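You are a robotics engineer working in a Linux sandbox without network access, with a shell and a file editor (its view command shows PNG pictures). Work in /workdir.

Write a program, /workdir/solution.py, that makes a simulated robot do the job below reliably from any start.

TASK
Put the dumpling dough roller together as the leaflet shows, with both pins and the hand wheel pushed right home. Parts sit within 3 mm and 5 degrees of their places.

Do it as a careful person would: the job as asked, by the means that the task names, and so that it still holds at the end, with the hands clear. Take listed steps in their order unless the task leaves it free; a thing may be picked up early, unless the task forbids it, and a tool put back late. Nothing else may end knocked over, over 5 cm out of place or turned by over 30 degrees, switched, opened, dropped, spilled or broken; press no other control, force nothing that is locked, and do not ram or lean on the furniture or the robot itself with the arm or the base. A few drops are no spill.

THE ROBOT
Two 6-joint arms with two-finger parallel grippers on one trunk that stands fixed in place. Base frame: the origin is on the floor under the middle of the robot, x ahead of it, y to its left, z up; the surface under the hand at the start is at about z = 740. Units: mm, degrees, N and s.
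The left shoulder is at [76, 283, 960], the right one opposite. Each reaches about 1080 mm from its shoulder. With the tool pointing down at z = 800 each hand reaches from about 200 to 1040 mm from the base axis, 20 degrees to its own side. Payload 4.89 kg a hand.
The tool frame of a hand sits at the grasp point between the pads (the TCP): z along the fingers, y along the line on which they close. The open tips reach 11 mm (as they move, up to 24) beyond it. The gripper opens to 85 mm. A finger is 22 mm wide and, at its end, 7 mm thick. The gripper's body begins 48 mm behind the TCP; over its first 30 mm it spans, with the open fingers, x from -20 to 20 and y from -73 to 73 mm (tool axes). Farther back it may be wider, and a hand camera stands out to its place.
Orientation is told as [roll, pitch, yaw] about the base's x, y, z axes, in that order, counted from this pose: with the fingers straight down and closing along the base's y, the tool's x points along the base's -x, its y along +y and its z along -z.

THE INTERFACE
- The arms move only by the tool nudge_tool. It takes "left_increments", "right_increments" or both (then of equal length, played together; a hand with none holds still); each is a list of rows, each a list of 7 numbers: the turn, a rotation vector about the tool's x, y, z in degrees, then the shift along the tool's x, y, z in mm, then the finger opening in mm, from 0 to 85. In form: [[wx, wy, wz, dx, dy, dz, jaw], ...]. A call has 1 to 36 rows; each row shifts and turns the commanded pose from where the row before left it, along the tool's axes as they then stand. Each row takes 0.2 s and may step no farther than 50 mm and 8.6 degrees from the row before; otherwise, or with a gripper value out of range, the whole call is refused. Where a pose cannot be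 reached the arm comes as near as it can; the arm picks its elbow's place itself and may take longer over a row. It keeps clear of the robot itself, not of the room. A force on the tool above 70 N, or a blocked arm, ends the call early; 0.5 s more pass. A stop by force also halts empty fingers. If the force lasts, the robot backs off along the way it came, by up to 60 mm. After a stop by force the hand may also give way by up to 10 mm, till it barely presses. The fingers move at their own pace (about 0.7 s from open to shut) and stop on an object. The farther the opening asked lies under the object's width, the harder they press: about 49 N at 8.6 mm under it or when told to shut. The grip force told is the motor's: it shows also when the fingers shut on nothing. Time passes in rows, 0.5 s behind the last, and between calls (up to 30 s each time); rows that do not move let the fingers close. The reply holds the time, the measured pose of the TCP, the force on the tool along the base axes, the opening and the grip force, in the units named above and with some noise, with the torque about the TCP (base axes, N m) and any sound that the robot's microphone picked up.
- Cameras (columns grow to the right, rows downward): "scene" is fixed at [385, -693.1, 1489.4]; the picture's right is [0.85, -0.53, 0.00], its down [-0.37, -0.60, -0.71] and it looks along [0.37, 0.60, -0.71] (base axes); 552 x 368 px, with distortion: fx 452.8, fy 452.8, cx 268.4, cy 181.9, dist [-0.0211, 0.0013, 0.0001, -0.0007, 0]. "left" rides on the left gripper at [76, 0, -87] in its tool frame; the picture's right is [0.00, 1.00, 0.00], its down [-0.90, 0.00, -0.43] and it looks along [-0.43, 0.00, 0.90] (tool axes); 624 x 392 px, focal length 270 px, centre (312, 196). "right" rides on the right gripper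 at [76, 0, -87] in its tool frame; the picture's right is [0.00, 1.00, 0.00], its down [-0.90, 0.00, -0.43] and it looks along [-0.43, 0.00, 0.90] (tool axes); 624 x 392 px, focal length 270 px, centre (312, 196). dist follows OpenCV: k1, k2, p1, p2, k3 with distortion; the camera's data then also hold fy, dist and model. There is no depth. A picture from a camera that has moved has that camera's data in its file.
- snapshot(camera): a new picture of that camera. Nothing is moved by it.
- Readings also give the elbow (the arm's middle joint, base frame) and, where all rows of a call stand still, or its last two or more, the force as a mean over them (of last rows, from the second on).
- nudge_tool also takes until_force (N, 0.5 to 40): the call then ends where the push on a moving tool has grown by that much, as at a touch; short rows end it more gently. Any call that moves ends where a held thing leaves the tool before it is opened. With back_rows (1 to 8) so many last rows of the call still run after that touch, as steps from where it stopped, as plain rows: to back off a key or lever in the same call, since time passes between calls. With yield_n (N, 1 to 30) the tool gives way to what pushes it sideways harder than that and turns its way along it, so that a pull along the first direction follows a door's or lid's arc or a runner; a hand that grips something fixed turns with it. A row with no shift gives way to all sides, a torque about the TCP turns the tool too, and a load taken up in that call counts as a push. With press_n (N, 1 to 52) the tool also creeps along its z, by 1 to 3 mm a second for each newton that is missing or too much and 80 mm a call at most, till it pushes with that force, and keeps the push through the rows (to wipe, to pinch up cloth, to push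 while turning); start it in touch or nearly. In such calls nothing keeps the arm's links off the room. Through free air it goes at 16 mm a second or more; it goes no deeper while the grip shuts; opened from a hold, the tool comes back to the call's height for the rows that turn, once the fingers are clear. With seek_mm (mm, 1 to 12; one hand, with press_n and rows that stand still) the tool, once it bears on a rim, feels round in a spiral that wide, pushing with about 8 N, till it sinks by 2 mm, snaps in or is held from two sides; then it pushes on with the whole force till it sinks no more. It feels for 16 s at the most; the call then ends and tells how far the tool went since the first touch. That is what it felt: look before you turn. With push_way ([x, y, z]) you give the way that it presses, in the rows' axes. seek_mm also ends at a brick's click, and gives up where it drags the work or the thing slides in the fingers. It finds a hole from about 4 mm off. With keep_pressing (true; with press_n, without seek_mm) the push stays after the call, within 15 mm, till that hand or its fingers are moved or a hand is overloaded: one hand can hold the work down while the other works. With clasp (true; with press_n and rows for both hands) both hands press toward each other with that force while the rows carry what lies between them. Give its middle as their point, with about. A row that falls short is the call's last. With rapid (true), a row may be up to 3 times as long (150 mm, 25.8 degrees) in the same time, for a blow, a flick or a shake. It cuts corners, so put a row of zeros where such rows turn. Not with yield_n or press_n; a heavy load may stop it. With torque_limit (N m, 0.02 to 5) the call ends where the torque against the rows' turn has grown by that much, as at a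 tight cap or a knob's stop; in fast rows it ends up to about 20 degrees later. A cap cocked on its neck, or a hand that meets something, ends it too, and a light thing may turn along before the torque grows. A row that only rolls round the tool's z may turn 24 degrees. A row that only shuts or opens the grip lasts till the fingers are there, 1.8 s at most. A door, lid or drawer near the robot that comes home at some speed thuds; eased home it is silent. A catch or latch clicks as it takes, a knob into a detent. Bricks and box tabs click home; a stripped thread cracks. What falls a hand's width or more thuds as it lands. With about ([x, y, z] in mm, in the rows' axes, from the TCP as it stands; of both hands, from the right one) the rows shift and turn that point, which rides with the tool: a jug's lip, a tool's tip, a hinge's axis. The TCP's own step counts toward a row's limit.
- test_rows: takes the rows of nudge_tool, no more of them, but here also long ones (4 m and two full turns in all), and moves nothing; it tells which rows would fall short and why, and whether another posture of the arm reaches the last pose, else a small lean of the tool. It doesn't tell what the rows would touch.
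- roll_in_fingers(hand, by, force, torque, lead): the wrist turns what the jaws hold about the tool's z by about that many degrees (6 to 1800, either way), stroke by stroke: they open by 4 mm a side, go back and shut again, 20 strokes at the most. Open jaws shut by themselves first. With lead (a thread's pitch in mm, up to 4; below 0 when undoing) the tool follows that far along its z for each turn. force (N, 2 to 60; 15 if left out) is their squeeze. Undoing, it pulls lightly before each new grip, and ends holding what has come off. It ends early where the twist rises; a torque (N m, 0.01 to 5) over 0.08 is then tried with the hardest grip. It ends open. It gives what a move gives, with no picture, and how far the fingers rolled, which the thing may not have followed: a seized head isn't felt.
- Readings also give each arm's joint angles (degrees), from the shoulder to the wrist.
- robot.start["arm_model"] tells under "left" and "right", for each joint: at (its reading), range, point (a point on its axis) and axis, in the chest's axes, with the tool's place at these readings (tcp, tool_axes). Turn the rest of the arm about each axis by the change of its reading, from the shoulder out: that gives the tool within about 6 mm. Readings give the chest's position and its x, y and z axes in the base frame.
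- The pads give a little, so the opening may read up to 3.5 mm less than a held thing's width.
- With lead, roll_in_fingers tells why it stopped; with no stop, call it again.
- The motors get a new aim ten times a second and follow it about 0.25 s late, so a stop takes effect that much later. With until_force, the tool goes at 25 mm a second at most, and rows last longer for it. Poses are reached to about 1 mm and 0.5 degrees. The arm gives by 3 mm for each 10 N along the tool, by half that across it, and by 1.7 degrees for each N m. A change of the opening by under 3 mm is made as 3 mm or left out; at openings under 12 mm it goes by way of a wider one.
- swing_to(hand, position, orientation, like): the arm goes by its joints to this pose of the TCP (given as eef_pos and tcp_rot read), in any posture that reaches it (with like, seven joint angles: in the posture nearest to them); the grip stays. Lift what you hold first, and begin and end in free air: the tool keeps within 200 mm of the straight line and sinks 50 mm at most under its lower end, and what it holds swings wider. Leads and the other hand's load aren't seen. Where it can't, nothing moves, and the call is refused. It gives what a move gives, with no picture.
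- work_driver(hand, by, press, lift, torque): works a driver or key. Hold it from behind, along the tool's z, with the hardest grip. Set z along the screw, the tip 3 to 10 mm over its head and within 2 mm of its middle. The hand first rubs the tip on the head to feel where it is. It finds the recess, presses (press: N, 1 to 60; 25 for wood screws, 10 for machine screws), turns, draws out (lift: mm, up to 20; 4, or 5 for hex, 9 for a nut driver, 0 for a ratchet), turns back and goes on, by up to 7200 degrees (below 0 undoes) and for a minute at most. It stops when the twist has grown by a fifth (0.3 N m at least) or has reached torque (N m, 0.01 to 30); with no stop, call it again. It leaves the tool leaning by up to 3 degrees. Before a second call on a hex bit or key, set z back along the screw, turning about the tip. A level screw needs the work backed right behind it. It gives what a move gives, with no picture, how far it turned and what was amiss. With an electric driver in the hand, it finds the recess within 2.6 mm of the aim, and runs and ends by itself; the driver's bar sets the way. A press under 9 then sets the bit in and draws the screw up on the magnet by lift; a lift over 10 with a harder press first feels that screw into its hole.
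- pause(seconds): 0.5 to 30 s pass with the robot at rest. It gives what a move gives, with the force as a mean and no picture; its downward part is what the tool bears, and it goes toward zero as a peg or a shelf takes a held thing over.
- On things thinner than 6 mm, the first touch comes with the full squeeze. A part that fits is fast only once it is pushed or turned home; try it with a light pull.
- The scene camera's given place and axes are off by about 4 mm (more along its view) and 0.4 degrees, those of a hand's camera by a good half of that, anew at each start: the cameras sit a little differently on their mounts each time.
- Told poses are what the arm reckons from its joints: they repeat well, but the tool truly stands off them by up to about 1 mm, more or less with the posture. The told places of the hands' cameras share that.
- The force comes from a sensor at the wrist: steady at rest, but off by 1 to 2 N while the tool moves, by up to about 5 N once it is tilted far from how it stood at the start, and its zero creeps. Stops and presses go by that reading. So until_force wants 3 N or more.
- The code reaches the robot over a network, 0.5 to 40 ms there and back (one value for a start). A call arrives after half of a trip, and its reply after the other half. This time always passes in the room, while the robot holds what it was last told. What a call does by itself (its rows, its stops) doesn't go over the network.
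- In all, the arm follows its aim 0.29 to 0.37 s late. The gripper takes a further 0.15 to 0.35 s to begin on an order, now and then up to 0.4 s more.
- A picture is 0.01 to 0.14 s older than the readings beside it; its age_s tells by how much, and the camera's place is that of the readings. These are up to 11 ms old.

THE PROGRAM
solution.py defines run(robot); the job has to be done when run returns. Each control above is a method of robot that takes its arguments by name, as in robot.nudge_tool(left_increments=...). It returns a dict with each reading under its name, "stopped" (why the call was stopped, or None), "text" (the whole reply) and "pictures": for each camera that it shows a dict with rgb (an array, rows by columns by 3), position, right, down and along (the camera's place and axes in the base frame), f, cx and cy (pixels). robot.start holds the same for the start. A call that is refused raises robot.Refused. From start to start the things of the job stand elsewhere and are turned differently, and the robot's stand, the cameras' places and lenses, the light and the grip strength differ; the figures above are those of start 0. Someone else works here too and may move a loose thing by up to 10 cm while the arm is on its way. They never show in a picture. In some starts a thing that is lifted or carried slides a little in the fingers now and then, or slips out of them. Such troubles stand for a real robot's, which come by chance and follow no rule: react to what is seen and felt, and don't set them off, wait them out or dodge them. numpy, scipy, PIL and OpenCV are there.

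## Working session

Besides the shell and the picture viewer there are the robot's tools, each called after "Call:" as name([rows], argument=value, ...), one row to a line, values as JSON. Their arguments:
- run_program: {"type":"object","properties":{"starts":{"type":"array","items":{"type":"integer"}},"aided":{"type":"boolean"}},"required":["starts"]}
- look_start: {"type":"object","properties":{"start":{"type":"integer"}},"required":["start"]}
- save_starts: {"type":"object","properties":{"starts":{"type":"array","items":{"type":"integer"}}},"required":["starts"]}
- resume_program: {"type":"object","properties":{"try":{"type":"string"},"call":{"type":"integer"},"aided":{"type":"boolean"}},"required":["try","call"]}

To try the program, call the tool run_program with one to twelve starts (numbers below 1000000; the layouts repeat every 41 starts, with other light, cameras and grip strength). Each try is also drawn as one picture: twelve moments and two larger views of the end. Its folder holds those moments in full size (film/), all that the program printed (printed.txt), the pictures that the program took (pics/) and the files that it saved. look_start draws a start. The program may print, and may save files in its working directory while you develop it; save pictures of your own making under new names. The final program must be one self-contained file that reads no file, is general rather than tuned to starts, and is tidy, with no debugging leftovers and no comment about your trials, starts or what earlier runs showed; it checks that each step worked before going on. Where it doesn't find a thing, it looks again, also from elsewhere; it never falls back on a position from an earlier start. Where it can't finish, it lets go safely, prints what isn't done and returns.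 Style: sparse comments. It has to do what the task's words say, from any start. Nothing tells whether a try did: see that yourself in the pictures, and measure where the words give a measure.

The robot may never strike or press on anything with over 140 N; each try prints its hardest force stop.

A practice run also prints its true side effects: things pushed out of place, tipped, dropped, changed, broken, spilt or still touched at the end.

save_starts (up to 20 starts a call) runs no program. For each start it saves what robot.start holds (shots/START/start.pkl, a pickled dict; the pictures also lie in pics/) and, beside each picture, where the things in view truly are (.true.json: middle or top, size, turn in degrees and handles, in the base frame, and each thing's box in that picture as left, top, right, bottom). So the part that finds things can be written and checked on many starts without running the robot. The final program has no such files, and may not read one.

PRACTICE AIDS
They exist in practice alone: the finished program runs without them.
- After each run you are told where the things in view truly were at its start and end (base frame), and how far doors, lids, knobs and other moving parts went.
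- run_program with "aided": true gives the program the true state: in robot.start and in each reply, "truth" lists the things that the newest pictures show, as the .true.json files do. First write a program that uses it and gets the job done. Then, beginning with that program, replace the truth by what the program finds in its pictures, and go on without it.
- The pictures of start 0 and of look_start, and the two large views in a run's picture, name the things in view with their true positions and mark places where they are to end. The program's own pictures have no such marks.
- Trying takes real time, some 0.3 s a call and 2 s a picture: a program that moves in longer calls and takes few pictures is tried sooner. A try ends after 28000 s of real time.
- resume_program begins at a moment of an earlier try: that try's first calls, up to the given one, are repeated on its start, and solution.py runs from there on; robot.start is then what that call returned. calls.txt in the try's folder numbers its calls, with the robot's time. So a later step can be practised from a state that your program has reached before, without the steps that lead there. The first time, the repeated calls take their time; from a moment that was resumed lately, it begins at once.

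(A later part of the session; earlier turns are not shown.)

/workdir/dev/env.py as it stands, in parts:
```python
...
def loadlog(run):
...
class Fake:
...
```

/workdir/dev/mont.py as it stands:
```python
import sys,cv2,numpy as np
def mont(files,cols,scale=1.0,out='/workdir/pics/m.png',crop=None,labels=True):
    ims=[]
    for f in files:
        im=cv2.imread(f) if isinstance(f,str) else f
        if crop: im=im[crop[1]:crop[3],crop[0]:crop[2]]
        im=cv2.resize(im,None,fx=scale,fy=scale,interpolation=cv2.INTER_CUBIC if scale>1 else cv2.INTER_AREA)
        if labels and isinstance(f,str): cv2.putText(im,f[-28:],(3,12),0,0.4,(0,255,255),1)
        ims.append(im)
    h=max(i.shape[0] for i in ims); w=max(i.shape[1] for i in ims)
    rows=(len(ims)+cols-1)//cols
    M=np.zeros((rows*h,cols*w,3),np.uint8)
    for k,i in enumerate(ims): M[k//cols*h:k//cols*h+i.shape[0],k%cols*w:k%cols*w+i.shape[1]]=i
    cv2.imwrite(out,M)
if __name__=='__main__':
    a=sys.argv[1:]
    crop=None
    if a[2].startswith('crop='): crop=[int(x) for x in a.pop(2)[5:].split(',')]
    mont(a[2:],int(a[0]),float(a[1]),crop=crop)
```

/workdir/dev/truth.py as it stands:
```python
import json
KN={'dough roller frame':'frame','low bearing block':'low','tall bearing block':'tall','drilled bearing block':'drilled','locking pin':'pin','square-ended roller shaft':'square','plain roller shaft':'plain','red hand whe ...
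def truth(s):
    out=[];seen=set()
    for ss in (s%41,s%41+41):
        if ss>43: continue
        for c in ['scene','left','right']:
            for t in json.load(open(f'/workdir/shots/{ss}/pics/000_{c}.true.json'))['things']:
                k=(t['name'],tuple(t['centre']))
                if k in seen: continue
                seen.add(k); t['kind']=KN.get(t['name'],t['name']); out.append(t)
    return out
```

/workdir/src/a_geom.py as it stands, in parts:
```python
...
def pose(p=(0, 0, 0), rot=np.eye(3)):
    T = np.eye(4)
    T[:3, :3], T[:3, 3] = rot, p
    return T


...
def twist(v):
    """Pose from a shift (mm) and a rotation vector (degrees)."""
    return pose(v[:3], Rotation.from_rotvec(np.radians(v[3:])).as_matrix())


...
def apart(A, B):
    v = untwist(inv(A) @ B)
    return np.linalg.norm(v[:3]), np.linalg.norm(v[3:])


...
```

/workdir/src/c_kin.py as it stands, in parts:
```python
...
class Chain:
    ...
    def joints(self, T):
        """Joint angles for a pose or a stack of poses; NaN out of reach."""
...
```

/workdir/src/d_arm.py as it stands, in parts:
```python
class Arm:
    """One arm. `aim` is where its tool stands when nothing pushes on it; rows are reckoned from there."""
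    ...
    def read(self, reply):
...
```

Call:
run_program(starts=[1,2,3,5,6,9,11,14,15,17])

```text
start 1: the program ran to its end; ended at 1227 s after 545 calls; force stops 0; side effects: none; picture: runs/022_start1/film.png
truly, at the start (base frame, mm): dough roller frame middle [676.0, 51.0, 813.0], turned 9.0 degrees; low bearing block middle [527.0, 415.0, 755.0], turned -90.0 degrees; tall bearing block middle [527.0, 340.0, 769.0], turned -90.0 degrees; drilled bearing block middle [527.0, 265.0, 762.0], turned -90.0 degrees; locking pin middle [549.0, -294.0, 767.0], turned -92.0 degrees; low bearing block middle [606.0, 450.0, 755.0], turned -10.0 degrees; tall bearing block middle [666.0, 494.0, 753.0], turned -87.0 degrees; drilled bearing block middle [689.0, 207.0, 760.0], turned 172.0 degrees; locking pin middle [561.0, -372.0, 756.0], turned -81.0 degrees; square-ended roller shaft middle [680.0, 339.0, 776.0], turned -90.0 degrees; plain roller shaft middle [814.0, 331.0, 767.0], turned 174.0 degrees; red hand wheel middle [891.0, -286.0, 753.0], turned 162.0 degrees; flour tray middle [402.0, -188.0, 752.0], turned 119.0 degrees; yellow guard plate middle [650.0, -193.0, 806.0], turned -92.0 degrees; green outlet plate middle [740.0, -196.0, 806.0], turned -92.0 degrees; grey parts board middle [647.0, -258.0, 763.0], turned -92.0 degrees
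truly, at the end (base frame, mm): dough roller frame middle [676.0, 51.0, 813.0], turned 9.0 degrees; tall bearing block middle [620.0, 42.0, 834.0], turned 9.0 degrees; drilled bearing block middle [731.0, 60.0, 871.0], turned -171.0 degrees; locking pin middle [732.0, 51.0, 874.0], turned 9.0 degrees; square-ended roller shaft middle [683.0, 52.0, 812.0], turned 9.0 degrees; red hand wheel middle [778.0, 67.0, 811.0], turned 8.0 degrees; flour tray middle [676.0, 52.0, 760.0], turned -171.0 degrees; yellow guard plate middle [681.0, 22.0, 849.0], turned 9.0 degrees; green outlet plate middle [671.0, 81.0, 849.0], turned -171.0 degrees; grey parts board middle [645.0, 340.0, 758.0], turned -90.0 degrees
The dough roller is assembled.

start 2: the program ran to its end; ended at 700 s after 277 calls; force stops 0; side effects: roller pin1 on the floor; picture: runs/022_start2/film.png
truly, at the start (base frame, mm): dough roller frame middle [810.0, 31.0, 813.0], turned 91.0 degrees; low bearing block middle [627.0, 415.0, 755.0], turned -90.0 degrees; tall bearing block middle [627.0, 340.0, 769.0], turned -90.0 degrees; drilled bearing block middle [627.0, 265.0, 762.0], turned -90.0 degrees; locking pin middle [648.0, -280.0, 767.0], turned -90.0 degrees; low bearing block middle [756.0, 361.0, 755.0], turned -23.0 degrees; tall bearing block middle [726.0, 486.0, 766.0], turned -9.0 degrees; drilled bearing block middle [753.0, 265.0, 762.0], turned 150.0 degrees; locking pin middle [648.0, -338.0, 767.0], turned -90.0 degrees; square-ended roller shaft middle [789.0, 504.0, 764.0], turned 99.0 degrees; plain roller shaft middle [860.0, 354.0, 776.0], turned -90.0 degrees; red hand wheel middle [947.0, -336.0, 796.0], turned -1.0 degrees; flour tray middle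 [592.0, -172.0, 759.0], turned -169.0 degrees; yellow guard plate middle [745.0, -175.0, 806.0], turned -90.0 degrees; green outlet plate middle [835.0, -175.0, 806.0], turned -90.0 degrees; grey parts board middle [745.0, 340.0, 758.0], turned -90.0 degrees
truly, at the end (base frame, mm): dough roller frame middle [810.0, 31.0, 813.0], turned 91.0 degrees; tall bearing block middle [810.0, 87.0, 834.0], turned -89.0 degrees; drilled bearing block middle [810.0, -25.0, 871.0], turned 91.0 degrees; locking pin middle [648.0, -280.0, 767.0], turned -90.0 degrees; low bearing block middle [809.0, 88.0, 804.0], turned 91.0 degrees; tall bearing block middle [811.0, -24.0, 834.0], turned -89.0 degrees; drilled bearing block middle [809.0, 87.0, 871.0], turned -89.0 degrees; square-ended roller shaft middle [810.0, 41.0, 812.0], turned 91.0 degrees; plain roller shaft middle [810.0, 26.0, 856.0], turned 91.0 degrees; red hand wheel middle [947.0, -336.0, 796.0], turned -1.0 degrees; flour tray middle [810.0, 31.0, 760.0], turned 90.0 degrees; yellow guard plate middle [745.0, -175.0, 806.0], turned -90.0 degrees; green outlet plate middle [835.0, -175.0, 806.0], turned -90.0 degrees
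Stopped: the arm was stopped on its way.
Not in place: pin on the gear side, pin on the wheel side, green plate, yellow plate, hand wheel.

start 3: the program ran to its end; ended at 970 s after 387 calls; force stops 0; side effects: none; picture: runs/022_start3/film.png
truly, at the start (base frame, mm): dough roller frame middle [750.0, -53.0, 813.0], turned -67.0 degrees; low bearing block middle [577.0, 315.0, 755.0], turned -90.0 degrees; tall bearing block middle [577.0, 240.0, 769.0], turned -90.0 degrees; drilled bearing block middle [577.0, 165.0, 762.0], turned -90.0 degrees; locking pin middle [594.0, -392.0, 767.0], turned -94.0 degrees; low bearing block middle [657.0, 286.0, 755.0], turned -102.0 degrees; tall bearing block middle [674.0, 386.0, 766.0], turned 161.0 degrees; drilled bearing block middle [769.0, 102.0, 760.0], turned 129.0 degrees; locking pin middle [590.0, -450.0, 767.0], turned -94.0 degrees; square-ended roller shaft middle [730.0, 239.0, 776.0], turned -90.0 degrees; plain roller shaft middle [995.0, 210.0, 761.0], turned -114.0 degrees; red hand wheel middle [944.0, -377.0, 753.0], turned -175.0 degrees; flour tray middle [529.0, -319.0, 758.0], turned 16.0 degrees; yellow guard plate middle [698.0, -295.0, 806.0], turned -94.0 degrees; green outlet plate middle [788.0, -302.0, 806.0], turned -94.0 degrees; grey parts board middle [695.0, 240.0, 758.0], turned -90.0 degrees
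truly, at the end (base frame, mm): dough roller frame middle [750.0, -53.0, 813.0], turned -67.0 degrees; low bearing block middle [728.0, -1.0, 804.0], turned 113.0 degrees; tall bearing block middle [727.0, -1.0, 834.0], turned 113.0 degrees; drilled bearing block middle [728.0, -1.0, 871.0], turned -67.0 degrees; locking pin middle [546.0, -100.0, 749.0], turned 111.0 degrees; low bearing block middle [772.0, -105.0, 804.0], turned -67.0 degrees; tall bearing block middle [771.0, -105.0, 834.0], turned 113.0 degrees; drilled bearing block middle [771.0, -105.0, 871.0], turned -67.0 degrees; locking pin middle [719.0, -6.0, 874.0], turned -67.0 degrees; square-ended roller shaft middle [753.0, -61.0, 812.0], turned -67.0 degrees; plain roller shaft middle [747.0, -46.0, 856.0], turned -67.0 degrees; red hand wheel middle [944.0, -377.0, 753.0], turned -175.0 degrees; flour tray middle [749.0, -52.0, 760.0], turned -67.0 degrees; yellow guard plate middle [698.0, -295.0, 806.0], turned -94.0 degrees; green outlet plate middle [788.0, -302.0, 806.0], turned -94.0 degrees; grey parts board middle [694.0, -360.0, 763.0], turned -94.0 degrees
Stopped: the frame is not where it was.
Not in place: pin on the wheel side, green plate, yellow plate, hand wheel.

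start 5: the program ran to its end; ended at 296 s after 137 calls; force stops 0; side effects: none; picture: runs/022_start5/film.png
truly, at the start (base frame, mm): dough roller frame middle [819.0, -33.0, 813.0], turned -107.0 degrees; low bearing block middle [677.0, 365.0, 755.0], turned -90.0 degrees; tall bearing block middle [677.0, 290.0, 769.0], turned -90.0 degrees; drilled bearing block middle [677.0, 215.0, 762.0], turned -90.0 degrees; locking pin middle [698.0, -330.0, 767.0], turned -90.0 degrees; low bearing block middle [782.0, 419.0, 754.0], turned -157.0 degrees; tall bearing block middle [747.0, 246.0, 769.0], turned -94.0 degrees; drilled bearing block middle [922.0, 124.0, 755.0], turned 135.0 degrees; locking pin middle [682.0, -452.0, 752.0], turned -162.0 degrees; square-ended roller shaft middle [830.0, 289.0, 776.0], turned -90.0 degrees; plain roller shaft middle [926.0, 402.0, 768.0], turned -54.0 degrees; red hand wheel middle [1048.0, -392.0, 753.0], turned 167.0 degrees; flour tray middle [543.0, -302.0, 752.0], turned -4.0 degrees; yellow guard plate middle [795.0, -225.0, 806.0], turned -90.0 degrees; green outlet plate middle [885.0, -225.0, 806.0], turned -90.0 degrees; grey parts board middle [795.0, 290.0, 758.0], turned -90.0 degrees
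truly, at the end (base frame, mm): dough roller frame middle [819.0, -33.0, 813.0], turned -107.0 degrees; low bearing block middle [677.0, 365.0, 755.0], turned -90.0 degrees; tall bearing block middle [677.0, 290.0, 769.0], turned -90.0 degrees; drilled bearing block middle [677.0, 215.0, 762.0], turned -90.0 degrees; locking pin middle [698.0, -330.0, 767.0], turned -90.0 degrees; low bearing block middle [782.0, 419.0, 754.0], turned -157.0 degrees; tall bearing block middle [747.0, 246.0, 769.0], turned -94.0 degrees; drilled bearing block middle [922.0, 124.0, 755.0], turned 135.0 degrees; locking pin middle [682.0, -452.0, 752.0], turned -162.0 degrees; square-ended roller shaft middle [830.0, 289.0, 776.0], turned -90.0 degrees; plain roller shaft middle [926.0, 402.0, 768.0], turned -54.0 degrees; red hand wheel middle [1048.0, -392.0, 753.0], turned 167.0 degrees; flour tray middle [543.0, -302.0, 752.0], turned -4.0 degrees; yellow guard plate middle [795.0, -225.0, 806.0], turned -90.0 degrees; green outlet plate middle [885.0, -225.0, 806.0], turned -90.0 degrees
Stopped: the frame, the boards and the leaflet are not all to be seen.
Not in place: flour tray, low block on the gear side, low block on the wheel side, square-ended roller, tall block on the gear side, tall block on the wheel side, plain roller, drilled block on the gear side, drilled block on the wheel side, pin on the gear side, pin on the wheel side, green plate, yellow plate, hand wheel.

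start 6: the program ran to its end; ended at 961 s after 448 calls; force stops 0; side effects: none; picture: runs/022_start6/film.png
truly, at the start (base frame, mm): dough roller frame middle [691.0, -98.0, 813.0], turned -169.0 degrees; low bearing block middle [527.0, 215.0, 755.0], turned -90.0 degrees; tall bearing block middle [527.0, 140.0, 769.0], turned -90.0 degrees; drilled bearing block middle [527.0, 65.0, 762.0], turned -90.0 degrees; locking pin middle [512.0, -483.0, 760.0], turned -67.0 degrees; low bearing block middle [602.0, 215.0, 755.0], turned -90.0 degrees; tall bearing block middle [734.0, 304.0, 753.0], turned -132.0 degrees; drilled bearing block middle [753.0, 43.0, 762.0], turned -115.0 degrees; locking pin middle [550.0, -548.0, 767.0], turned -92.0 degrees; square-ended roller shaft middle [680.0, 139.0, 776.0], turned -90.0 degrees; plain roller shaft middle [760.0, 154.0, 776.0], turned -90.0 degrees; red hand wheel middle [732.0, -529.0, 806.0], turned -92.0 degrees; flour tray middle [409.0, -386.0, 752.0], turned -177.0 degrees; yellow guard plate middle [651.0, -388.0, 806.0], turned -92.0 degrees; green outlet plate middle [741.0, -391.0, 806.0], turned -92.0 degrees; grey parts board middle [645.0, 140.0, 758.0], turned -90.0 degrees
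truly, at the end (base frame, mm): dough roller frame middle [691.0, -98.0, 813.0], turned -169.0 degrees; tall bearing block middle [746.0, -87.0, 834.0], turned 11.0 degrees; drilled bearing block middle [636.0, -108.0, 871.0], turned 11.0 degrees; locking pin middle [634.0, -99.0, 874.0], turned -169.0 degrees; tall bearing block middle [636.0, -108.0, 834.0], turned -169.0 degrees; drilled bearing block middle [746.0, -87.0, 871.0], turned -169.0 degrees; locking pin middle [743.0, -78.0, 874.0], turned -169.0 degrees; square-ended roller shaft middle [684.0, -99.0, 812.0], turned -169.0 degrees; plain roller shaft middle [698.0, -96.0, 856.0], turned -169.0 degrees; red hand wheel middle [588.0, -118.0, 811.0], turned -169.0 degrees; flour tray middle [691.0, -98.0, 760.0], turned 11.0 degrees; yellow guard plate middle [686.0, -68.0, 849.0], turned -169.0 degrees; green outlet plate middle [697.0, -126.0, 849.0], turned 11.0 degrees; grey parts board middle [650.0, -453.0, 763.0], turned -92.0 degrees
The dough roller is assembled.

start 9: the program ran to its end; ended at 761 s after 376 calls; force stops 0; side effects: none; picture: runs/022_start9/film.png
truly, at the start (base frame, mm): dough roller frame middle [790.0, 73.0, 813.0], turned -61.0 degrees; low bearing block middle [627.0, 465.0, 755.0], turned -90.0 degrees; tall bearing block middle [627.0, 390.0, 769.0], turned -90.0 degrees; drilled bearing block middle [627.0, 315.0, 762.0], turned -90.0 degrees; locking pin middle [648.0, -230.0, 767.0], turned -90.0 degrees; low bearing block middle [730.0, 375.0, 755.0], turned 3.0 degrees; tall bearing block middle [848.0, 495.0, 769.0], turned -81.0 degrees; drilled bearing block middle [758.0, 235.0, 755.0], turned -18.0 degrees; locking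 pin middle [648.0, -288.0, 767.0], turned -90.0 degrees; square-ended roller shaft middle [780.0, 389.0, 776.0], turned -90.0 degrees; plain roller shaft middle [894.0, 380.0, 768.0], turned -163.0 degrees; red hand wheel middle [1001.0, -286.0, 771.0], turned -162.0 degrees; flour tray middle [675.0, -153.0, 759.0], turned -179.0 degrees; yellow guard plate middle [745.0, -125.0, 806.0], turned -90.0 degrees; green outlet plate middle [835.0, -125.0, 806.0], turned -90.0 degrees; grey parts board middle [745.0, 390.0, 758.0], turned -90.0 degrees
truly, at the end (base frame, mm): dough roller frame middle [790.0, 73.0, 813.0], turned -61.0 degrees; tall bearing block middle [817.0, 23.0, 834.0], turned 119.0 degrees; drilled bearing block middle [763.0, 122.0, 871.0], turned -62.0 degrees; locking pin middle [808.0, 18.0, 874.0], turned -61.0 degrees; drilled bearing block middle [817.0, 24.0, 871.0], turned 119.0 degrees; locking pin middle [754.0, 117.0, 874.0], turned -62.0 degrees; square-ended roller shaft middle [793.0, 67.0, 812.0], turned -61.0 degrees; plain roller shaft middle [786.0, 79.0, 856.0], turned -61.0 degrees; red hand wheel middle [839.0, -18.0, 811.0], turned -62.0 degrees; flour tray middle [790.0, 73.0, 760.0], turned 119.0 degrees; yellow guard plate middle [763.0, 58.0, 849.0], turned -61.0 degrees; green outlet plate middle [816.0, 88.0, 849.0], turned -61.0 degrees
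The dough roller is assembled.

start 11: the program ran to its end; ended at 1260 s after 538 calls; force stops 0; side effects: none; picture: runs/022_start11/film.png
truly, at the start (base frame, mm): dough roller frame middle [854.0, -97.0, 813.0], turned -19.0 degrees; low bearing block middle [677.0, 265.0, 755.0], turned -90.0 degrees; tall bearing block middle [677.0, 190.0, 769.0], turned -90.0 degrees; drilled bearing block middle [677.0, 115.0, 762.0], turned -90.0 degrees; locking pin middle [699.0, -430.0, 767.0], turned -90.0 degrees; low bearing block middle [782.0, 240.0, 755.0], turned -82.0 degrees; tall bearing block middle [802.0, 176.0, 769.0], turned 37.0 degrees; drilled bearing block middle [752.0, 115.0, 762.0], turned -90.0 degrees; locking pin middle [662.0, -574.0, 749.0], turned -108.0 degrees; square-ended roller shaft middle [925.0, 291.0, 768.0], turned 162.0 degrees; plain roller shaft middle [971.0, 179.0, 765.0], turned -5.0 degrees; red hand wheel middle [880.0, -464.0, 806.0], turned -90.0 degrees; flour tray middle [533.0, -376.0, 752.0], turned 131.0 degrees; yellow guard plate middle [795.0, -325.0, 806.0], turned -90.0 degrees; green outlet plate middle [885.0, -325.0, 806.0], turned -90.0 degrees; grey parts board middle [795.0, -390.0, 763.0], turned -90.0 degrees
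truly, at the end (base frame, mm): dough roller frame middle [811.0, -77.0, 813.0], turned -37.0 degrees; tall bearing block middle [767.0, -43.0, 834.0], turned -37.0 degrees; drilled bearing block middle [767.0, -43.0, 871.0], turned -37.0 degrees; locking pin middle [761.0, -51.0, 874.0], turned -37.0 degrees; drilled bearing block middle [856.0, -110.0, 871.0], turned -37.0 degrees; locking pin middle [850.0, -118.0, 874.0], turned -37.0 degrees; square-ended roller shaft middle [820.0, -83.0, 812.0], turned -37.0 degrees; plain roller shaft middle [808.0, -74.0, 856.0], turned -37.0 degrees; red hand wheel middle [539.0, -86.0, 799.0], turned -37.0 degrees; flour tray middle [810.0, -77.0, 760.0], turned -37.0 degrees; yellow guard plate middle [794.0, -101.0, 849.0], turned -37.0 degrees; green outlet plate middle [829.0, -53.0, 849.0], turned -37.0 degrees
Stopped: the arm was stopped on its way.
Not in place: hand wheel.

start 14: the program ran to its end; ended at 954 s after 426 calls; force stops 0; side effects: roller wheel on the floor; picture: runs/022_start14/film.png
truly, at the start (base frame, mm): dough roller frame middle [799.0, -16.0, 813.0], turned -93.0 degrees; low bearing block middle [677.0, 365.0, 755.0], turned -90.0 degrees; tall bearing block middle [677.0, 290.0, 769.0], turned -90.0 degrees; drilled bearing block middle [677.0, 215.0, 762.0], turned -90.0 degrees; locking pin middle [693.0, -354.0, 767.0], turned -90.0 degrees; low bearing block middle [859.0, 426.0, 753.0], turned 142.0 degrees; tall bearing block middle [770.0, 453.0, 753.0], turned -64.0 degrees; drilled bearing block middle [926.0, 35.0, 755.0], turned -134.0 degrees; locking pin middle [693.0, -412.0, 767.0], turned -90.0 degrees; square-ended roller shaft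 middle [830.0, 289.0, 776.0], turned -90.0 degrees; plain roller shaft middle [910.0, 304.0, 776.0], turned -90.0 degrees; red hand wheel middle [874.0, -389.0, 806.0], turned -90.0 degrees; flour tray middle [591.0, -269.0, 756.0], turned 164.0 degrees; yellow guard plate middle [790.0, -250.0, 806.0], turned -90.0 degrees; green outlet plate middle [880.0, -250.0, 806.0], turned -90.0 degrees; grey parts board middle [795.0, 290.0, 758.0], turned -90.0 degrees
truly, at the end (base frame, mm): dough roller frame middle [799.0, -16.0, 813.0], turned -93.0 degrees; drilled bearing block middle [802.0, 40.0, 871.0], turned -93.0 degrees; locking pin middle [787.0, -72.0, 874.0], turned 87.0 degrees; low bearing block middle [796.0, -72.0, 804.0], turned -93.0 degrees; tall bearing block middle [797.0, -72.0, 834.0], turned 87.0 degrees; drilled bearing block middle [797.0, -72.0, 871.0], turned -94.0 degrees; locking pin middle [793.0, 40.0, 874.0], turned -93.0 degrees; square-ended roller shaft middle [799.0, -25.0, 812.0], turned -93.0 degrees; plain roller shaft middle [800.0, -10.0, 856.0], turned -93.0 degrees; red hand wheel middle [188.0, -584.0, 13.0], turned -83.0 degrees; flour tray middle [799.0, -16.0, 760.0], turned -93.0 degrees; yellow guard plate middle [770.0, -14.0, 849.0], turned 87.0 degrees; green outlet plate middle [829.0, -18.0, 849.0], turned -93.0 degrees
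Stopped: the arm was stopped on its way.
Not in place: hand wheel.

start 15: the program ran to its end; ended at 694 s after 275 calls; force stops 0; side effects: none; picture: runs/022_start15/film.png
truly, at the start (base frame, mm): dough roller frame middle [790.0, 9.0, 813.0], turned -162.0 degrees; low bearing block middle [627.0, 415.0, 755.0], turned -90.0 degrees; tall bearing block middle [627.0, 340.0, 769.0], turned -90.0 degrees; drilled bearing block middle [608.0, 257.0, 762.0], turned 109.0 degrees; locking pin middle [572.0, -311.0, 753.0], turned 92.0 degrees; low bearing block middle [826.0, 477.0, 752.0], turned 92.0 degrees; tall bearing block middle [738.0, 462.0, 769.0], turned 88.0 degrees; drilled bearing block middle [743.0, 199.0, 758.0], turned -80.0 degrees; locking pin middle [634.0, -384.0, 753.0], turned -131.0 degrees; square-ended roller shaft middle [780.0, 339.0, 776.0], turned -90.0 degrees; plain roller shaft middle [860.0, 354.0, 776.0], turned -90.0 degrees; red hand wheel middle [757.0, -335.0, 806.0], turned 9.0 degrees; flour tray middle [584.0, -192.0, 758.0], turned -140.0 degrees; yellow guard plate middle [745.0, -175.0, 806.0], turned -90.0 degrees; green outlet plate middle [835.0, -175.0, 806.0], turned -90.0 degrees; grey parts board middle [745.0, -240.0, 763.0], turned -90.0 degrees
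truly, at the end (base frame, mm): dough roller frame middle [790.0, 9.0, 813.0], turned -162.0 degrees; tall bearing block middle [844.0, 27.0, 834.0], turned -162.0 degrees; drilled bearing block middle [844.0, 26.0, 871.0], turned 18.0 degrees; locking pin middle [734.0, 1.0, 874.0], turned -162.0 degrees; low bearing block middle [737.0, -8.0, 804.0], turned 18.0 degrees; tall bearing block middle [737.0, -8.0, 834.0], turned 18.0 degrees; drilled bearing block middle [738.0, -8.0, 871.0], turned -162.0 degrees; locking pin middle [841.0, 36.0, 874.0], turned -161.0 degrees; square-ended roller shaft middle [783.0, 7.0, 812.0], turned -162.0 degrees; plain roller shaft middle [797.0, 12.0, 856.0], turned -162.0 degrees; red hand wheel middle [692.0, -22.0, 811.0], turned -162.0 degrees; flour tray middle [790.0, 10.0, 760.0], turned 18.0 degrees; yellow guard plate middle [781.0, 38.0, 849.0], turned -162.0 degrees; green outlet plate middle [800.0, -19.0, 849.0], turned -162.0 degrees
The dough roller is assembled.

start 17: the program ran to its end; ended at 962 s after 399 calls; force stops 0; side effects: none; picture: runs/022_start17/film.png
truly, at the start (base frame, mm): dough roller frame middle [808.0, -29.0, 813.0], turned 160.0 degrees; low bearing block middle [627.0, 365.0, 755.0], turned -90.0 degrees; tall bearing block middle [627.0, 290.0, 769.0], turned -90.0 degrees; drilled bearing block middle [627.0, 215.0, 762.0], turned -90.0 degrees; locking pin middle [652.0, -336.0, 767.0], turned -91.0 degrees; low bearing block middle [720.0, 357.0, 755.0], turned 132.0 degrees; tall bearing block middle [702.0, 290.0, 769.0], turned -90.0 degrees; drilled bearing block middle [847.0, 119.0, 755.0], turned -39.0 degrees; locking pin middle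 [646.0, -461.0, 749.0], turned 79.0 degrees; square-ended roller shaft middle [797.0, 553.0, 761.0], turned 167.0 degrees; plain roller shaft middle [860.0, 304.0, 776.0], turned -90.0 degrees; red hand wheel middle [987.0, -264.0, 753.0], turned -137.0 degrees; flour tray middle [578.0, -247.0, 757.0], turned -23.0 degrees; yellow guard plate middle [750.0, -233.0, 806.0], turned -91.0 degrees; green outlet plate middle [840.0, -234.0, 806.0], turned -91.0 degrees; grey parts board middle [745.0, 290.0, 758.0], turned -90.0 degrees
truly, at the end (base frame, mm): dough roller frame middle [712.0, 15.0, 813.0], turned 158.0 degrees; low bearing block middle [659.0, 36.0, 804.0], turned -22.0 degrees; tall bearing block middle [764.0, -5.0, 834.0], turned -22.0 degrees; drilled bearing block middle [764.0, -5.0, 871.0], turned -21.0 degrees; locking pin middle [767.0, 4.0, 874.0], turned 158.0 degrees; tall bearing block middle [660.0, 36.0, 834.0], turned 158.0 degrees; drilled bearing block middle [660.0, 36.0, 871.0], turned -21.0 degrees; locking pin middle [664.0, 45.0, 875.0], turned -21.0 degrees; square-ended roller shaft middle [702.0, 19.0, 812.0], turned 158.0 degrees; plain roller shaft middle [717.0, 13.0, 856.0], turned 158.0 degrees; red hand wheel middle [605.0, 58.0, 811.0], turned 158.0 degrees; flour tray middle [712.0, 15.0, 760.0], turned -21.0 degrees; yellow guard plate middle [723.0, 43.0, 849.0], turned 159.0 degrees; green outlet plate middle [701.0, -13.0, 849.0], turned -22.0 degrees
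Stopped: the arm was stopped on its way.
Not in place: hand wheel.
```

```bash
cd /workdir; ls -ld --time-style=full-iso runs/022* | awk '{print substr($7,1,8),$9}' | tr '\n' ' '; echo
cat > dev/tr.sh <<'E'
for d in runs/$1_start*; do echo "== $d"; grep -E -B1 "TEXT heard|TROUBLE|SLID|GAVE|MOVED|again|Traceback|no frame|backing" $d/notes.txt | grep -v "^--\|TEXT stopped\|in hand\|survey leaflet" | sed 's/stopped in row \([0-9]*\) (\([a-z]*\) hand)/r\1/; s/; the commanded pose is now the measured one//; s/^c[0-9]* //; s/the held thing left the tool/LEFT/; s/ G \[.*//' | cut -c1-${2:-130}; done
E
sh dev/tr.sh 022
```

```text
19:00:05 runs/022_start1 18:57:08 runs/022_start11 18:50:17 runs/022_start14 18:46:33 runs/022_start15 18:51:43 runs/022_start17 18:45:44 runs/022_start2 18:51:57 runs/022_start3 18:33:08 runs/022_start5 18:53:20 runs/022_start6 18:50:26 runs/022_start9 
== runs/022_start1
p18 t143   TEXT the left tool went since the first touch: [0.6, 0.5, -4.2]
p20 t168 TROUBLE the part could not be lifted
p40 t310  low block on the wheel side 2.00 l2 l0 left short 16
p40 t312   TEXT heard: thud
p40 t312 travel stopped r7: LEFT [526.8 413.9 961.7 -0.1 -178.7 -1.1] [-0.4 0.2 0.1]
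p40 t312 TROUBLE the arm was stopped on its way
p64 t504   TEXT the left tool went since the first touch: [0.8, -0.8, -0.1]
p70 t581   TEXT the left tool went since the first touch: [0.2, -0.2, -74.8]
p73 t616   TEXT the left tool went since the first touch: [-1.4, -0.7, -0.2]
p85 t728   TEXT the left tool went since the first touch: [0.6, -0.1, -30.1]
p109 t932   SLID [-0.2 0.0 7.4 -0.0 -0.0 0.0]
p126 t998   closed 0.00 12 [-0.1 -0.1 0.7 0.4 -0.3 0.0] [0.2 0.1 2.2]
p126 t1001 TROUBLE the grip missed
p142 t1068   again wheel 1.05 1.05 22.33 3.29
p143 t1082   closed 0.00 12 [0.0 -0.4 -0.1 -0.0 0.1 -0.1] [0.9 1.1 2.0]
p143 t1086 TROUBLE the grip missed
p159 t1153   again wheel 1.05 1.04 20.38 3.87
p162 t1189   shaft 0.67 [0.4 -0.2 72.1 -0.1 0.5 0.2] -0.09
p162 t1189   SLID [-0.8 -0.0 7.3 0.1 5.1 -0.1]
== runs/022_start11
p18 t115   frame 0.37 [-11.0 0.7 3.3 0.1 1.2 -5.2]
p34 t182   again frame 0.73 0.90 5.91 6.02
p35 t200  flour tray 0.00 r1 r0 right short 0
p35 t202   TEXT heard: thud
p35 t202 travel stopped r6: LEFT [539.0 -383.9 933.7 162.9 -74.2 0.7] [0.5 -0.2 -0.3]
p35 t202 TROUBLE the arm was stopped on its way
p53 t312   TEXT the right tool went since the first touch: [-1.0, 0.4, -4.6]
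p59 t411   TEXT the right tool went since the first touch: [0.4, 0.3, -74.8]
p65 t461 tall block on the gear side 0.00 l1 l0 left short 0 at [802.9 176.5 768.2]
p65 t461 TROUBLE no free way for the arm
p65 t461   backing out
p83 t564   TEXT the left tool went since the first touch: [0.2, -0.4, -74.9]
p86 t588   TEXT the left tool went since the first touch: [-0.7, 0.5, -75.0]
p93 t663   TEXT the right tool went since the first touch: [0.1, -0.8, -74.7]
p99 t731   TEXT the left tool went since the first touch: [0.9, 0.5, -30.6]
p101 t760 travel stopped r6: LEFT [751.9 114.0 969.7 -179.8 0.6 -0.1] [0.6 -0.7 -0.3]
p101 t760 TROUBLE the arm was stopped on its way
p119 t858   TEXT the right tool went since the first touch: [-0.3, -0.5, -29.9]
p137 t1029 travel stopped None [704.3 -79.5 992.7 -59.6 112.0 -15.5] [-3.1 -0.5 -0.8]
p137 t1029 TROUBLE the arm was stopped on its way
p145 t1095 travel stopped None [705.2 -79.6 993.1 -59.7 111.9 -15.7] [-2.8 -0.7 -1.2]
p145 t1095 TROUBLE the arm was stopped on its way
p153 t1162 travel stopped None [706.0 -80.3 993.4 -60.1 111.4 -16.0] [-2.7 -0.1 -1.2]
p153 t1162 TROUBLE the arm was stopped on its way
p161 t1228 travel stopped None [705.9 -77.7 994.4 -59.5 111.7 -15.6] [-2.7 -0.3 -1.4]
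p161 t1228 TROUBLE the arm was stopped on its way
p161 t1228 GAVE UP the arm was stopped on its way
== runs/022_start14
p38 t265   seated [0.58, 0.58, 0.58, 0.15] [-0.0 0.0 -0.0 -0.3 0.8 0.5]
p38 t265 TROUBLE the low block on the wheel side is not to be seen
p68 t516   TEXT the right tool went since the first touch: [0.5, -0.2, -74.8]
p77 t609   TEXT the left tool went since the first touch: [0.3, 0.0, -31.0]
p81 t657   TEXT the right tool went since the first touch: [25.0, -0.8, -1.3]
p83 t674  pin on the wheel side 0.00 r1 r0 right short 0
p83 t677   TEXT heard: thud
p83 t677 travel stopped r8: LEFT [657.7 -328.5 956.6 0.4 179.9 0.2] [0.4 -0.4 -0.4]
p83 t677 TROUBLE the arm was stopped on its way
p127 t922 travel stopped None [569.5 -83.2 977.1 -74.9 99.2 -11.2] [-0.6 2.9 -0.4]
p127 t922 TROUBLE the arm was stopped on its way
p127 t934   TEXT heard: thud
p127 t934 travel stopped r24: LEFT [641.6 -424.6 1103.5 2.1 179.9 0.4] [0.3 0.5 -0.2]
p127 t934 GAVE UP the arm was stopped on its way
p127 t942   TEXT heard: thud, thud
== runs/022_start15
p30 t297   TEXT the left tool went since the first touch: [0.5, 0.3, -75.0]
p33 t335   TEXT the left tool went since the first touch: [0.1, -0.4, -74.5]
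p39 t419   TEXT the left tool went since the first touch: [-0.5, -0.1, -29.9]
== runs/022_start17
p34 t223   TEXT the left tool went since the first touch: [1.1, 0.0, -4.3]
p43 t363   posted [-223.9 60.0 62.1] [-0.9 0.3 -0.0]
p44 t363   FRAME MOVED
p48 t424  tall block on the gear side 0.11 r15 r15 right short 0
p49 t435   FRAME MOVED
p63 t612   TEXT the left tool went since the first touch: [-0.3, 1.3, -29.3]
p95 t848   seated [0.54, 0.54, 0.71] [15.4 -0.9 0.2 2.5 4.8 -0.6]
p95 t848 TROUBLE the hand wheel cannot be pushed home
p111 t924   again wheel 0.71 0.58 1.92 2.86
p112 t937   pick 0.87 0.71 [0.4 1.0 -1.0 -0.1 0.1 -0.2]
p112 t944 TROUBLE the part could not be lifted
p112 t946 travel stopped r6: LEFT [654.0 52.0 1016.5 102.3 -144.5 16.2] [0.4 0.0 -1.1]
p112 t946 GAVE UP the arm was stopped on its way
== runs/022_start2
p36 t340   TEXT the left tool went since the first touch: [1.3, -0.7, -75.1]
p39 t376   TEXT the left tool went since the first touch: [0.0, -0.6, -74.8]
p48 t488   TEXT the left tool went since the first touch: [0.4, 0.0, -30.6]
p50 t511  pin on the gear side 1.16 r14 r42 right short 0
p51 t520   no frame 0.31
p51 t520 TROUBLE the frame is not where it was
p59 t560  pin on the gear side 1.15 r42 r42 right short 0
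p60 t576   no frame 0.28
p60 t576 TROUBLE the frame is not where it was
p68 t616  pin on the gear side 1.16 r42 r42 right short 0
p69 t632   no frame 0.32
p69 t632 TROUBLE the frame is not where it was
p77 t672  pin on the gear side 1.15 r43 r42 right short 0
p77 t680   TEXT heard: thud
p77 t680 travel stopped r12: LEFT [715.5 -437.0 1089.5 -87.0 139.0 2.3] [0.3 -0.2 -0.6]
p77 t680 TROUBLE the arm was stopped on its way
p77 t680 GAVE UP the arm was stopped on its way
p77 t688   TEXT heard: thud, thud
== runs/022_start3
p17 t113   pick -0.10 0.66 [0.0 -0.0 0.0 -0.0 0.0 0.0]
p17 t113 TROUBLE the tray part is not where it was
p33 t186   again tray 0.66 -0.36 14.52 6.44
p49 t426   TEXT the left tool went since the first touch: [0.3, -0.8, -74.8]
p52 t470   TEXT the left tool went since the first touch: [0.6, 0.9, -75.0]
p54 t491  plain roller 0.12 l20 l16 left short 0
p54 t499   TEXT heard: thud
p54 t499 travel stopped r36: LEFT [556.5 477.5 1122.5 10.1 178.6 -1.6] [0.7 -0.5 -1.3]
p54 t499 TROUBLE the arm was stopped on its way
p75 t652   TEXT the left tool went since the first touch: [0.1, 0.0, -30.8]
p78 t694   TEXT the left tool went since the first touch: [0.4, 0.3, -30.5]
p83 t750  pin on the wheel side 0.00 r1 r0 right short 0
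p83 t753   TEXT heard: thud
p83 t753 travel stopped r8: LEFT [566.0 -367.5 958.1 1.9 179.7 -1.6] [-0.5 0.5 -1.2]
p83 t753 TROUBLE the arm was stopped on its way
p100 t841  pin on the wheel side 1.45 r23 r36 right short 6
p101 t850   no frame 0.00
p101 t850 TROUBLE the frame is not where it was
p109 t888  pin on the wheel side 1.45 r36 r36 right short 6
p110 t900   no frame 0.00
p110 t900 TROUBLE the frame is not where it was
p118 t938  pin on the wheel side 1.45 r36 r36 right short 6
p119 t950   no frame 0.00
p119 t950 TROUBLE the frame is not where it was
p119 t950 GAVE UP the frame is not where it was
== runs/022_start5
p64 t292 GAVE UP the frame, the boards and the leaflet are not all to be seen
== runs/022_start6
p23 t196   pick 0.00 0.72 [0.2 -0.1 0.0 -0.0 0.0 0.1]
p23 t196 TROUBLE the low part is not where it was
p39 t262   again low 0.72 0.00 0.28 0.09
p53 t452   TEXT the left tool went since the first touch: [-0.5, -0.1, -74.9]
p56 t498   TEXT the left tool went since the first touch: [1.3, 0.1, -0.3]
p59 t533   TEXT the left tool went since the first touch: [0.1, -0.8, -31.0]
p118 t861   on 15.57 [1.1 -1.9 -0.1] [15.6 1.5 0.4 0.3 -0.3 -0.3]
p118 t862 TROUBLE the hand wheel does not go in
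== runs/022_start9
p33 t316   TEXT the left tool went since the first touch: [-0.4, 0.2, -74.7]
p36 t353   TEXT the left tool went since the first touch: [-0.7, -0.1, -75.0]
```

```bash
cd /workdir && cat > /tmp/a.py <<'E'
exec(open('/workdir/dev/env.py').read())
for run,t in (('022_start11',1029),('022_start14',922),('022_start1',168)):
    L=loadlog(run); F=Fake(L[0][2])
    i=min([i for i,(n,kw,r) in enumerate(L) if n=='nudge_tool'],key=lambda i:abs(L[i][2]['time']-t))
    n,kw,r=L[i]; h='left' if 'left_increments' in kw else 'right'; a=Arm(F,h)
    p=[x for x in L[:i] if x[0]!='snapshot'][-1][2]; a.read(p); T=a.pose
    print(run,h,len(kw[h+'_increments']),[l for l in r['text'].split('\n') if not l.startswith(('left','right','chest','time'))])
    for k,row in enumerate(kw[h+'_increments']):
        T=T@twist(np.roll(row[:6],3))
        if k%5==4 or k==len(kw[h+'_increments'])-1: print('  ',k,T[:3,3].round(),a.chain.joints(T).round())
    a.read(r); print('  got',a.pose[:3,3],a.chain.joints(a.pose).round(),r[h+'_joint angles'],apart(T,a.pose),r[h+'_wrist_force'],r[h+'_width'])
print(L[0][2]['arm_model']['right'])
E
python3 /tmp/a.py | cut -c1-900; grep -h "hand wheel" runs/022_start1[147]/notes.txt runs/022_start[69]/notes.txt runs/022_start15/notes.txt| cut -c1-150 | uniq -f3
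```

```text
022_start11 left 36 []
   4 [ 535.  495. 1064.] [-22.  -5. 109. 110.  97. -15.]
   9 [ 671.  379. 1059.] [ -2.  10.  99. 126. 108.  16.]
   14 [ 739.  223. 1043.] [ 14.  23.  91. 139. 116.  41.]
   19 [ 748.  107. 1027.] [ 24.  30.  86. 148. 122.  56.]
   24 [ 729.  -15. 1007.] [ 34.  38.  81. 156. 127.  72.]
   29 [ 678. -132.  982.] [ 44.  46.  77. 164. 133.  87.]
   34 [ 725. -211.  884.] [ 46.  65.  55. 163. 134.  90.]
   35 [ 730. -216.  876.] [ 46.  67.  53. 162. 134.  90.]
  got [703.9 -80.8 993.4] [ 40.  42.  79. 160. 131.  80.] [39.5, 42.2, 0.0, 78.7, 160.0, 130.5, 80.5] (np.float64(181.29824231186086), np.float64(10.653426090998524)) [-3.1, -0.5, -0.8] 85.2
022_start14 left 33 []
   4 [ 501.  491. 1056.] [-23.  -8. 111. 106.  97. -14.]
   9 [ 586.  400. 1043.] [ -4.   4. 105. 116. 109.  20.]
   14 [ 641.  254. 1026.] [ 15.  15.  99. 125. 122.  53.]
   19 [ 633.   70. 1003.] [ 34.  26.  94. 135. 134.  87.]
   24 [ 544. -116.  974.] [ 53.  38.  88. 145. 146. 120.]
   29 [ 629. -211.  890.] [ 52.  59.  61. 141. 146. 119.]
   32 [ 651. -234.  869.] [ 52.  65.  51. 138. 146. 119.]
  got [568.8 -82.3 977.7] [ 50.  36.  89. 143. 144. 114.] [49.6, 36.0, 0.0, 88.7, 143.3, 143.9, 114.2] (np.float64(203.84158606843428), np.float64(5.91647780548684)) [-0.6, 2.9, -0.4] 85.0
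022_start1 left 5 ['stopped in row 5 (left hand): the held thing left the tool; the commanded pose is now the measured one']
   4 [605. 449. 809.] [ -17.   24.  116.  141.   90. -117.]
  TEXT stopped in row 5 (left hand): the held thing left the tool; the commanded pose is now the measured one
  got [605.3 449.1 808.8] [ -17.   24.  116.  140.   90. -117.] [-17.0, 24.0, 0.0, 115.7, 140.4, 90.5, -117.3] (np.float64(0.37604978704385766), np.float64(0.0)) [0.0, 0.6, -0.2] 12.8
{'at': [19.64, 11.58, 0.0, 90.13, 101.73, 90.01, 19.6], 'range': [[-170.0, 170.0], [-95.0, 112.0], [0.0, 0.0], [2.0, 164.0], [-66.0, 273.0], [-170.0, 170.0], [-175.0, 175.0]], 'point': [[60.0, -420.0, 0.0], [13.6, -290.0, 0.0], [13.6, -290.0, 0.0], [138.0, -384.7, 416.3], [499.5, -255.7, 336.8], [456.8, -136.1, 336.8], [551.1, -102.5, 236.8]], 'axis': [[0.0, 0.0, 1.0], [-0.3361, 0.9418, 0.0], [0.0, 0.0, 0.0], [-0.3361, 0.9418, 0.0], [0.3361, -0.9418, 0.0], [-0.9418, -0.3361, -0.0003], [0.0003, -0.0002, -1.0]], 'slides': [False, False, False, False, False, False, False], 'tcp': [551.1, -102.6, 94.8], 'tool_axes': [[-1.0, -0.0007, -0.0003], [-0.0007, 1.0, -0.0002], [0.0003, -0.0002, -1.0]]}
c452 p136 t995 hand wheel 1.10 r1 r0 right short 8 at [879.4 -443.7 807.0] G [1.5 0.0 59.8 127.3 -127.3 0.0]
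c460 p137 t1014  hand wheel 1.10 r0 r0 right short 8
c408 p126 t889 hand wheel 1.00 r3 r0 right short 8 at [874.2 -368.6 807.4] G [1.5 0.0 59.8 127.3 -127.3 0.0]
c416 p127 t908  hand wheel 1.00 r2 r0 right short 8
c325 p86 t799 hand wheel 8.49 r62 r30 right short 14 at [994.2 -259.8 771.1] G [1.5 -33.4 -57.8 -23.5 23.5 87.8]
c333 p87 t822  hand wheel 4.19 r69 r30 right short 14
c350 p95 t848 TROUBLE the hand wheel cannot be pushed home
c385 p111 t924 hand wheel 3.07 l11 l4 left short 8 at [715.6 4.2 810.6] G [1.5 -29.9 -51.8 -23.5 -23.5 -87.8]
c304 p81 t749 hand wheel 1.00 r1 r0 right short 8 at [733.3 -509.4 806.6] G [1.5 0.0 59.8 127.3 -127.3 0.0]
c312 p82 t766  hand wheel 1.00 r1 r0 right short 8
c411 p118 t862 TROUBLE the hand wheel does not go in
c429 p126 t905  hand wheel 5.34 r18 r72 right short 4
c349 p99 t694 hand wheel 6.87 r49 r48 right short 0 at [1002.7 -287.2 750.6] G [45.9 4.1 -50.2 28.8 -39.1 -10.5]
c357 p100 t717  hand wheel 3.16 r50 r48 right short 0
c245 p59 t615 hand wheel 1.00 r0 r0 right short 8 at [736.6 -338.0 806.0] G [1.5 0.0 59.8 127.3 127.3 0.0]
c253 p60 t633  hand wheel 1.00 r0 r0 right short 8
```

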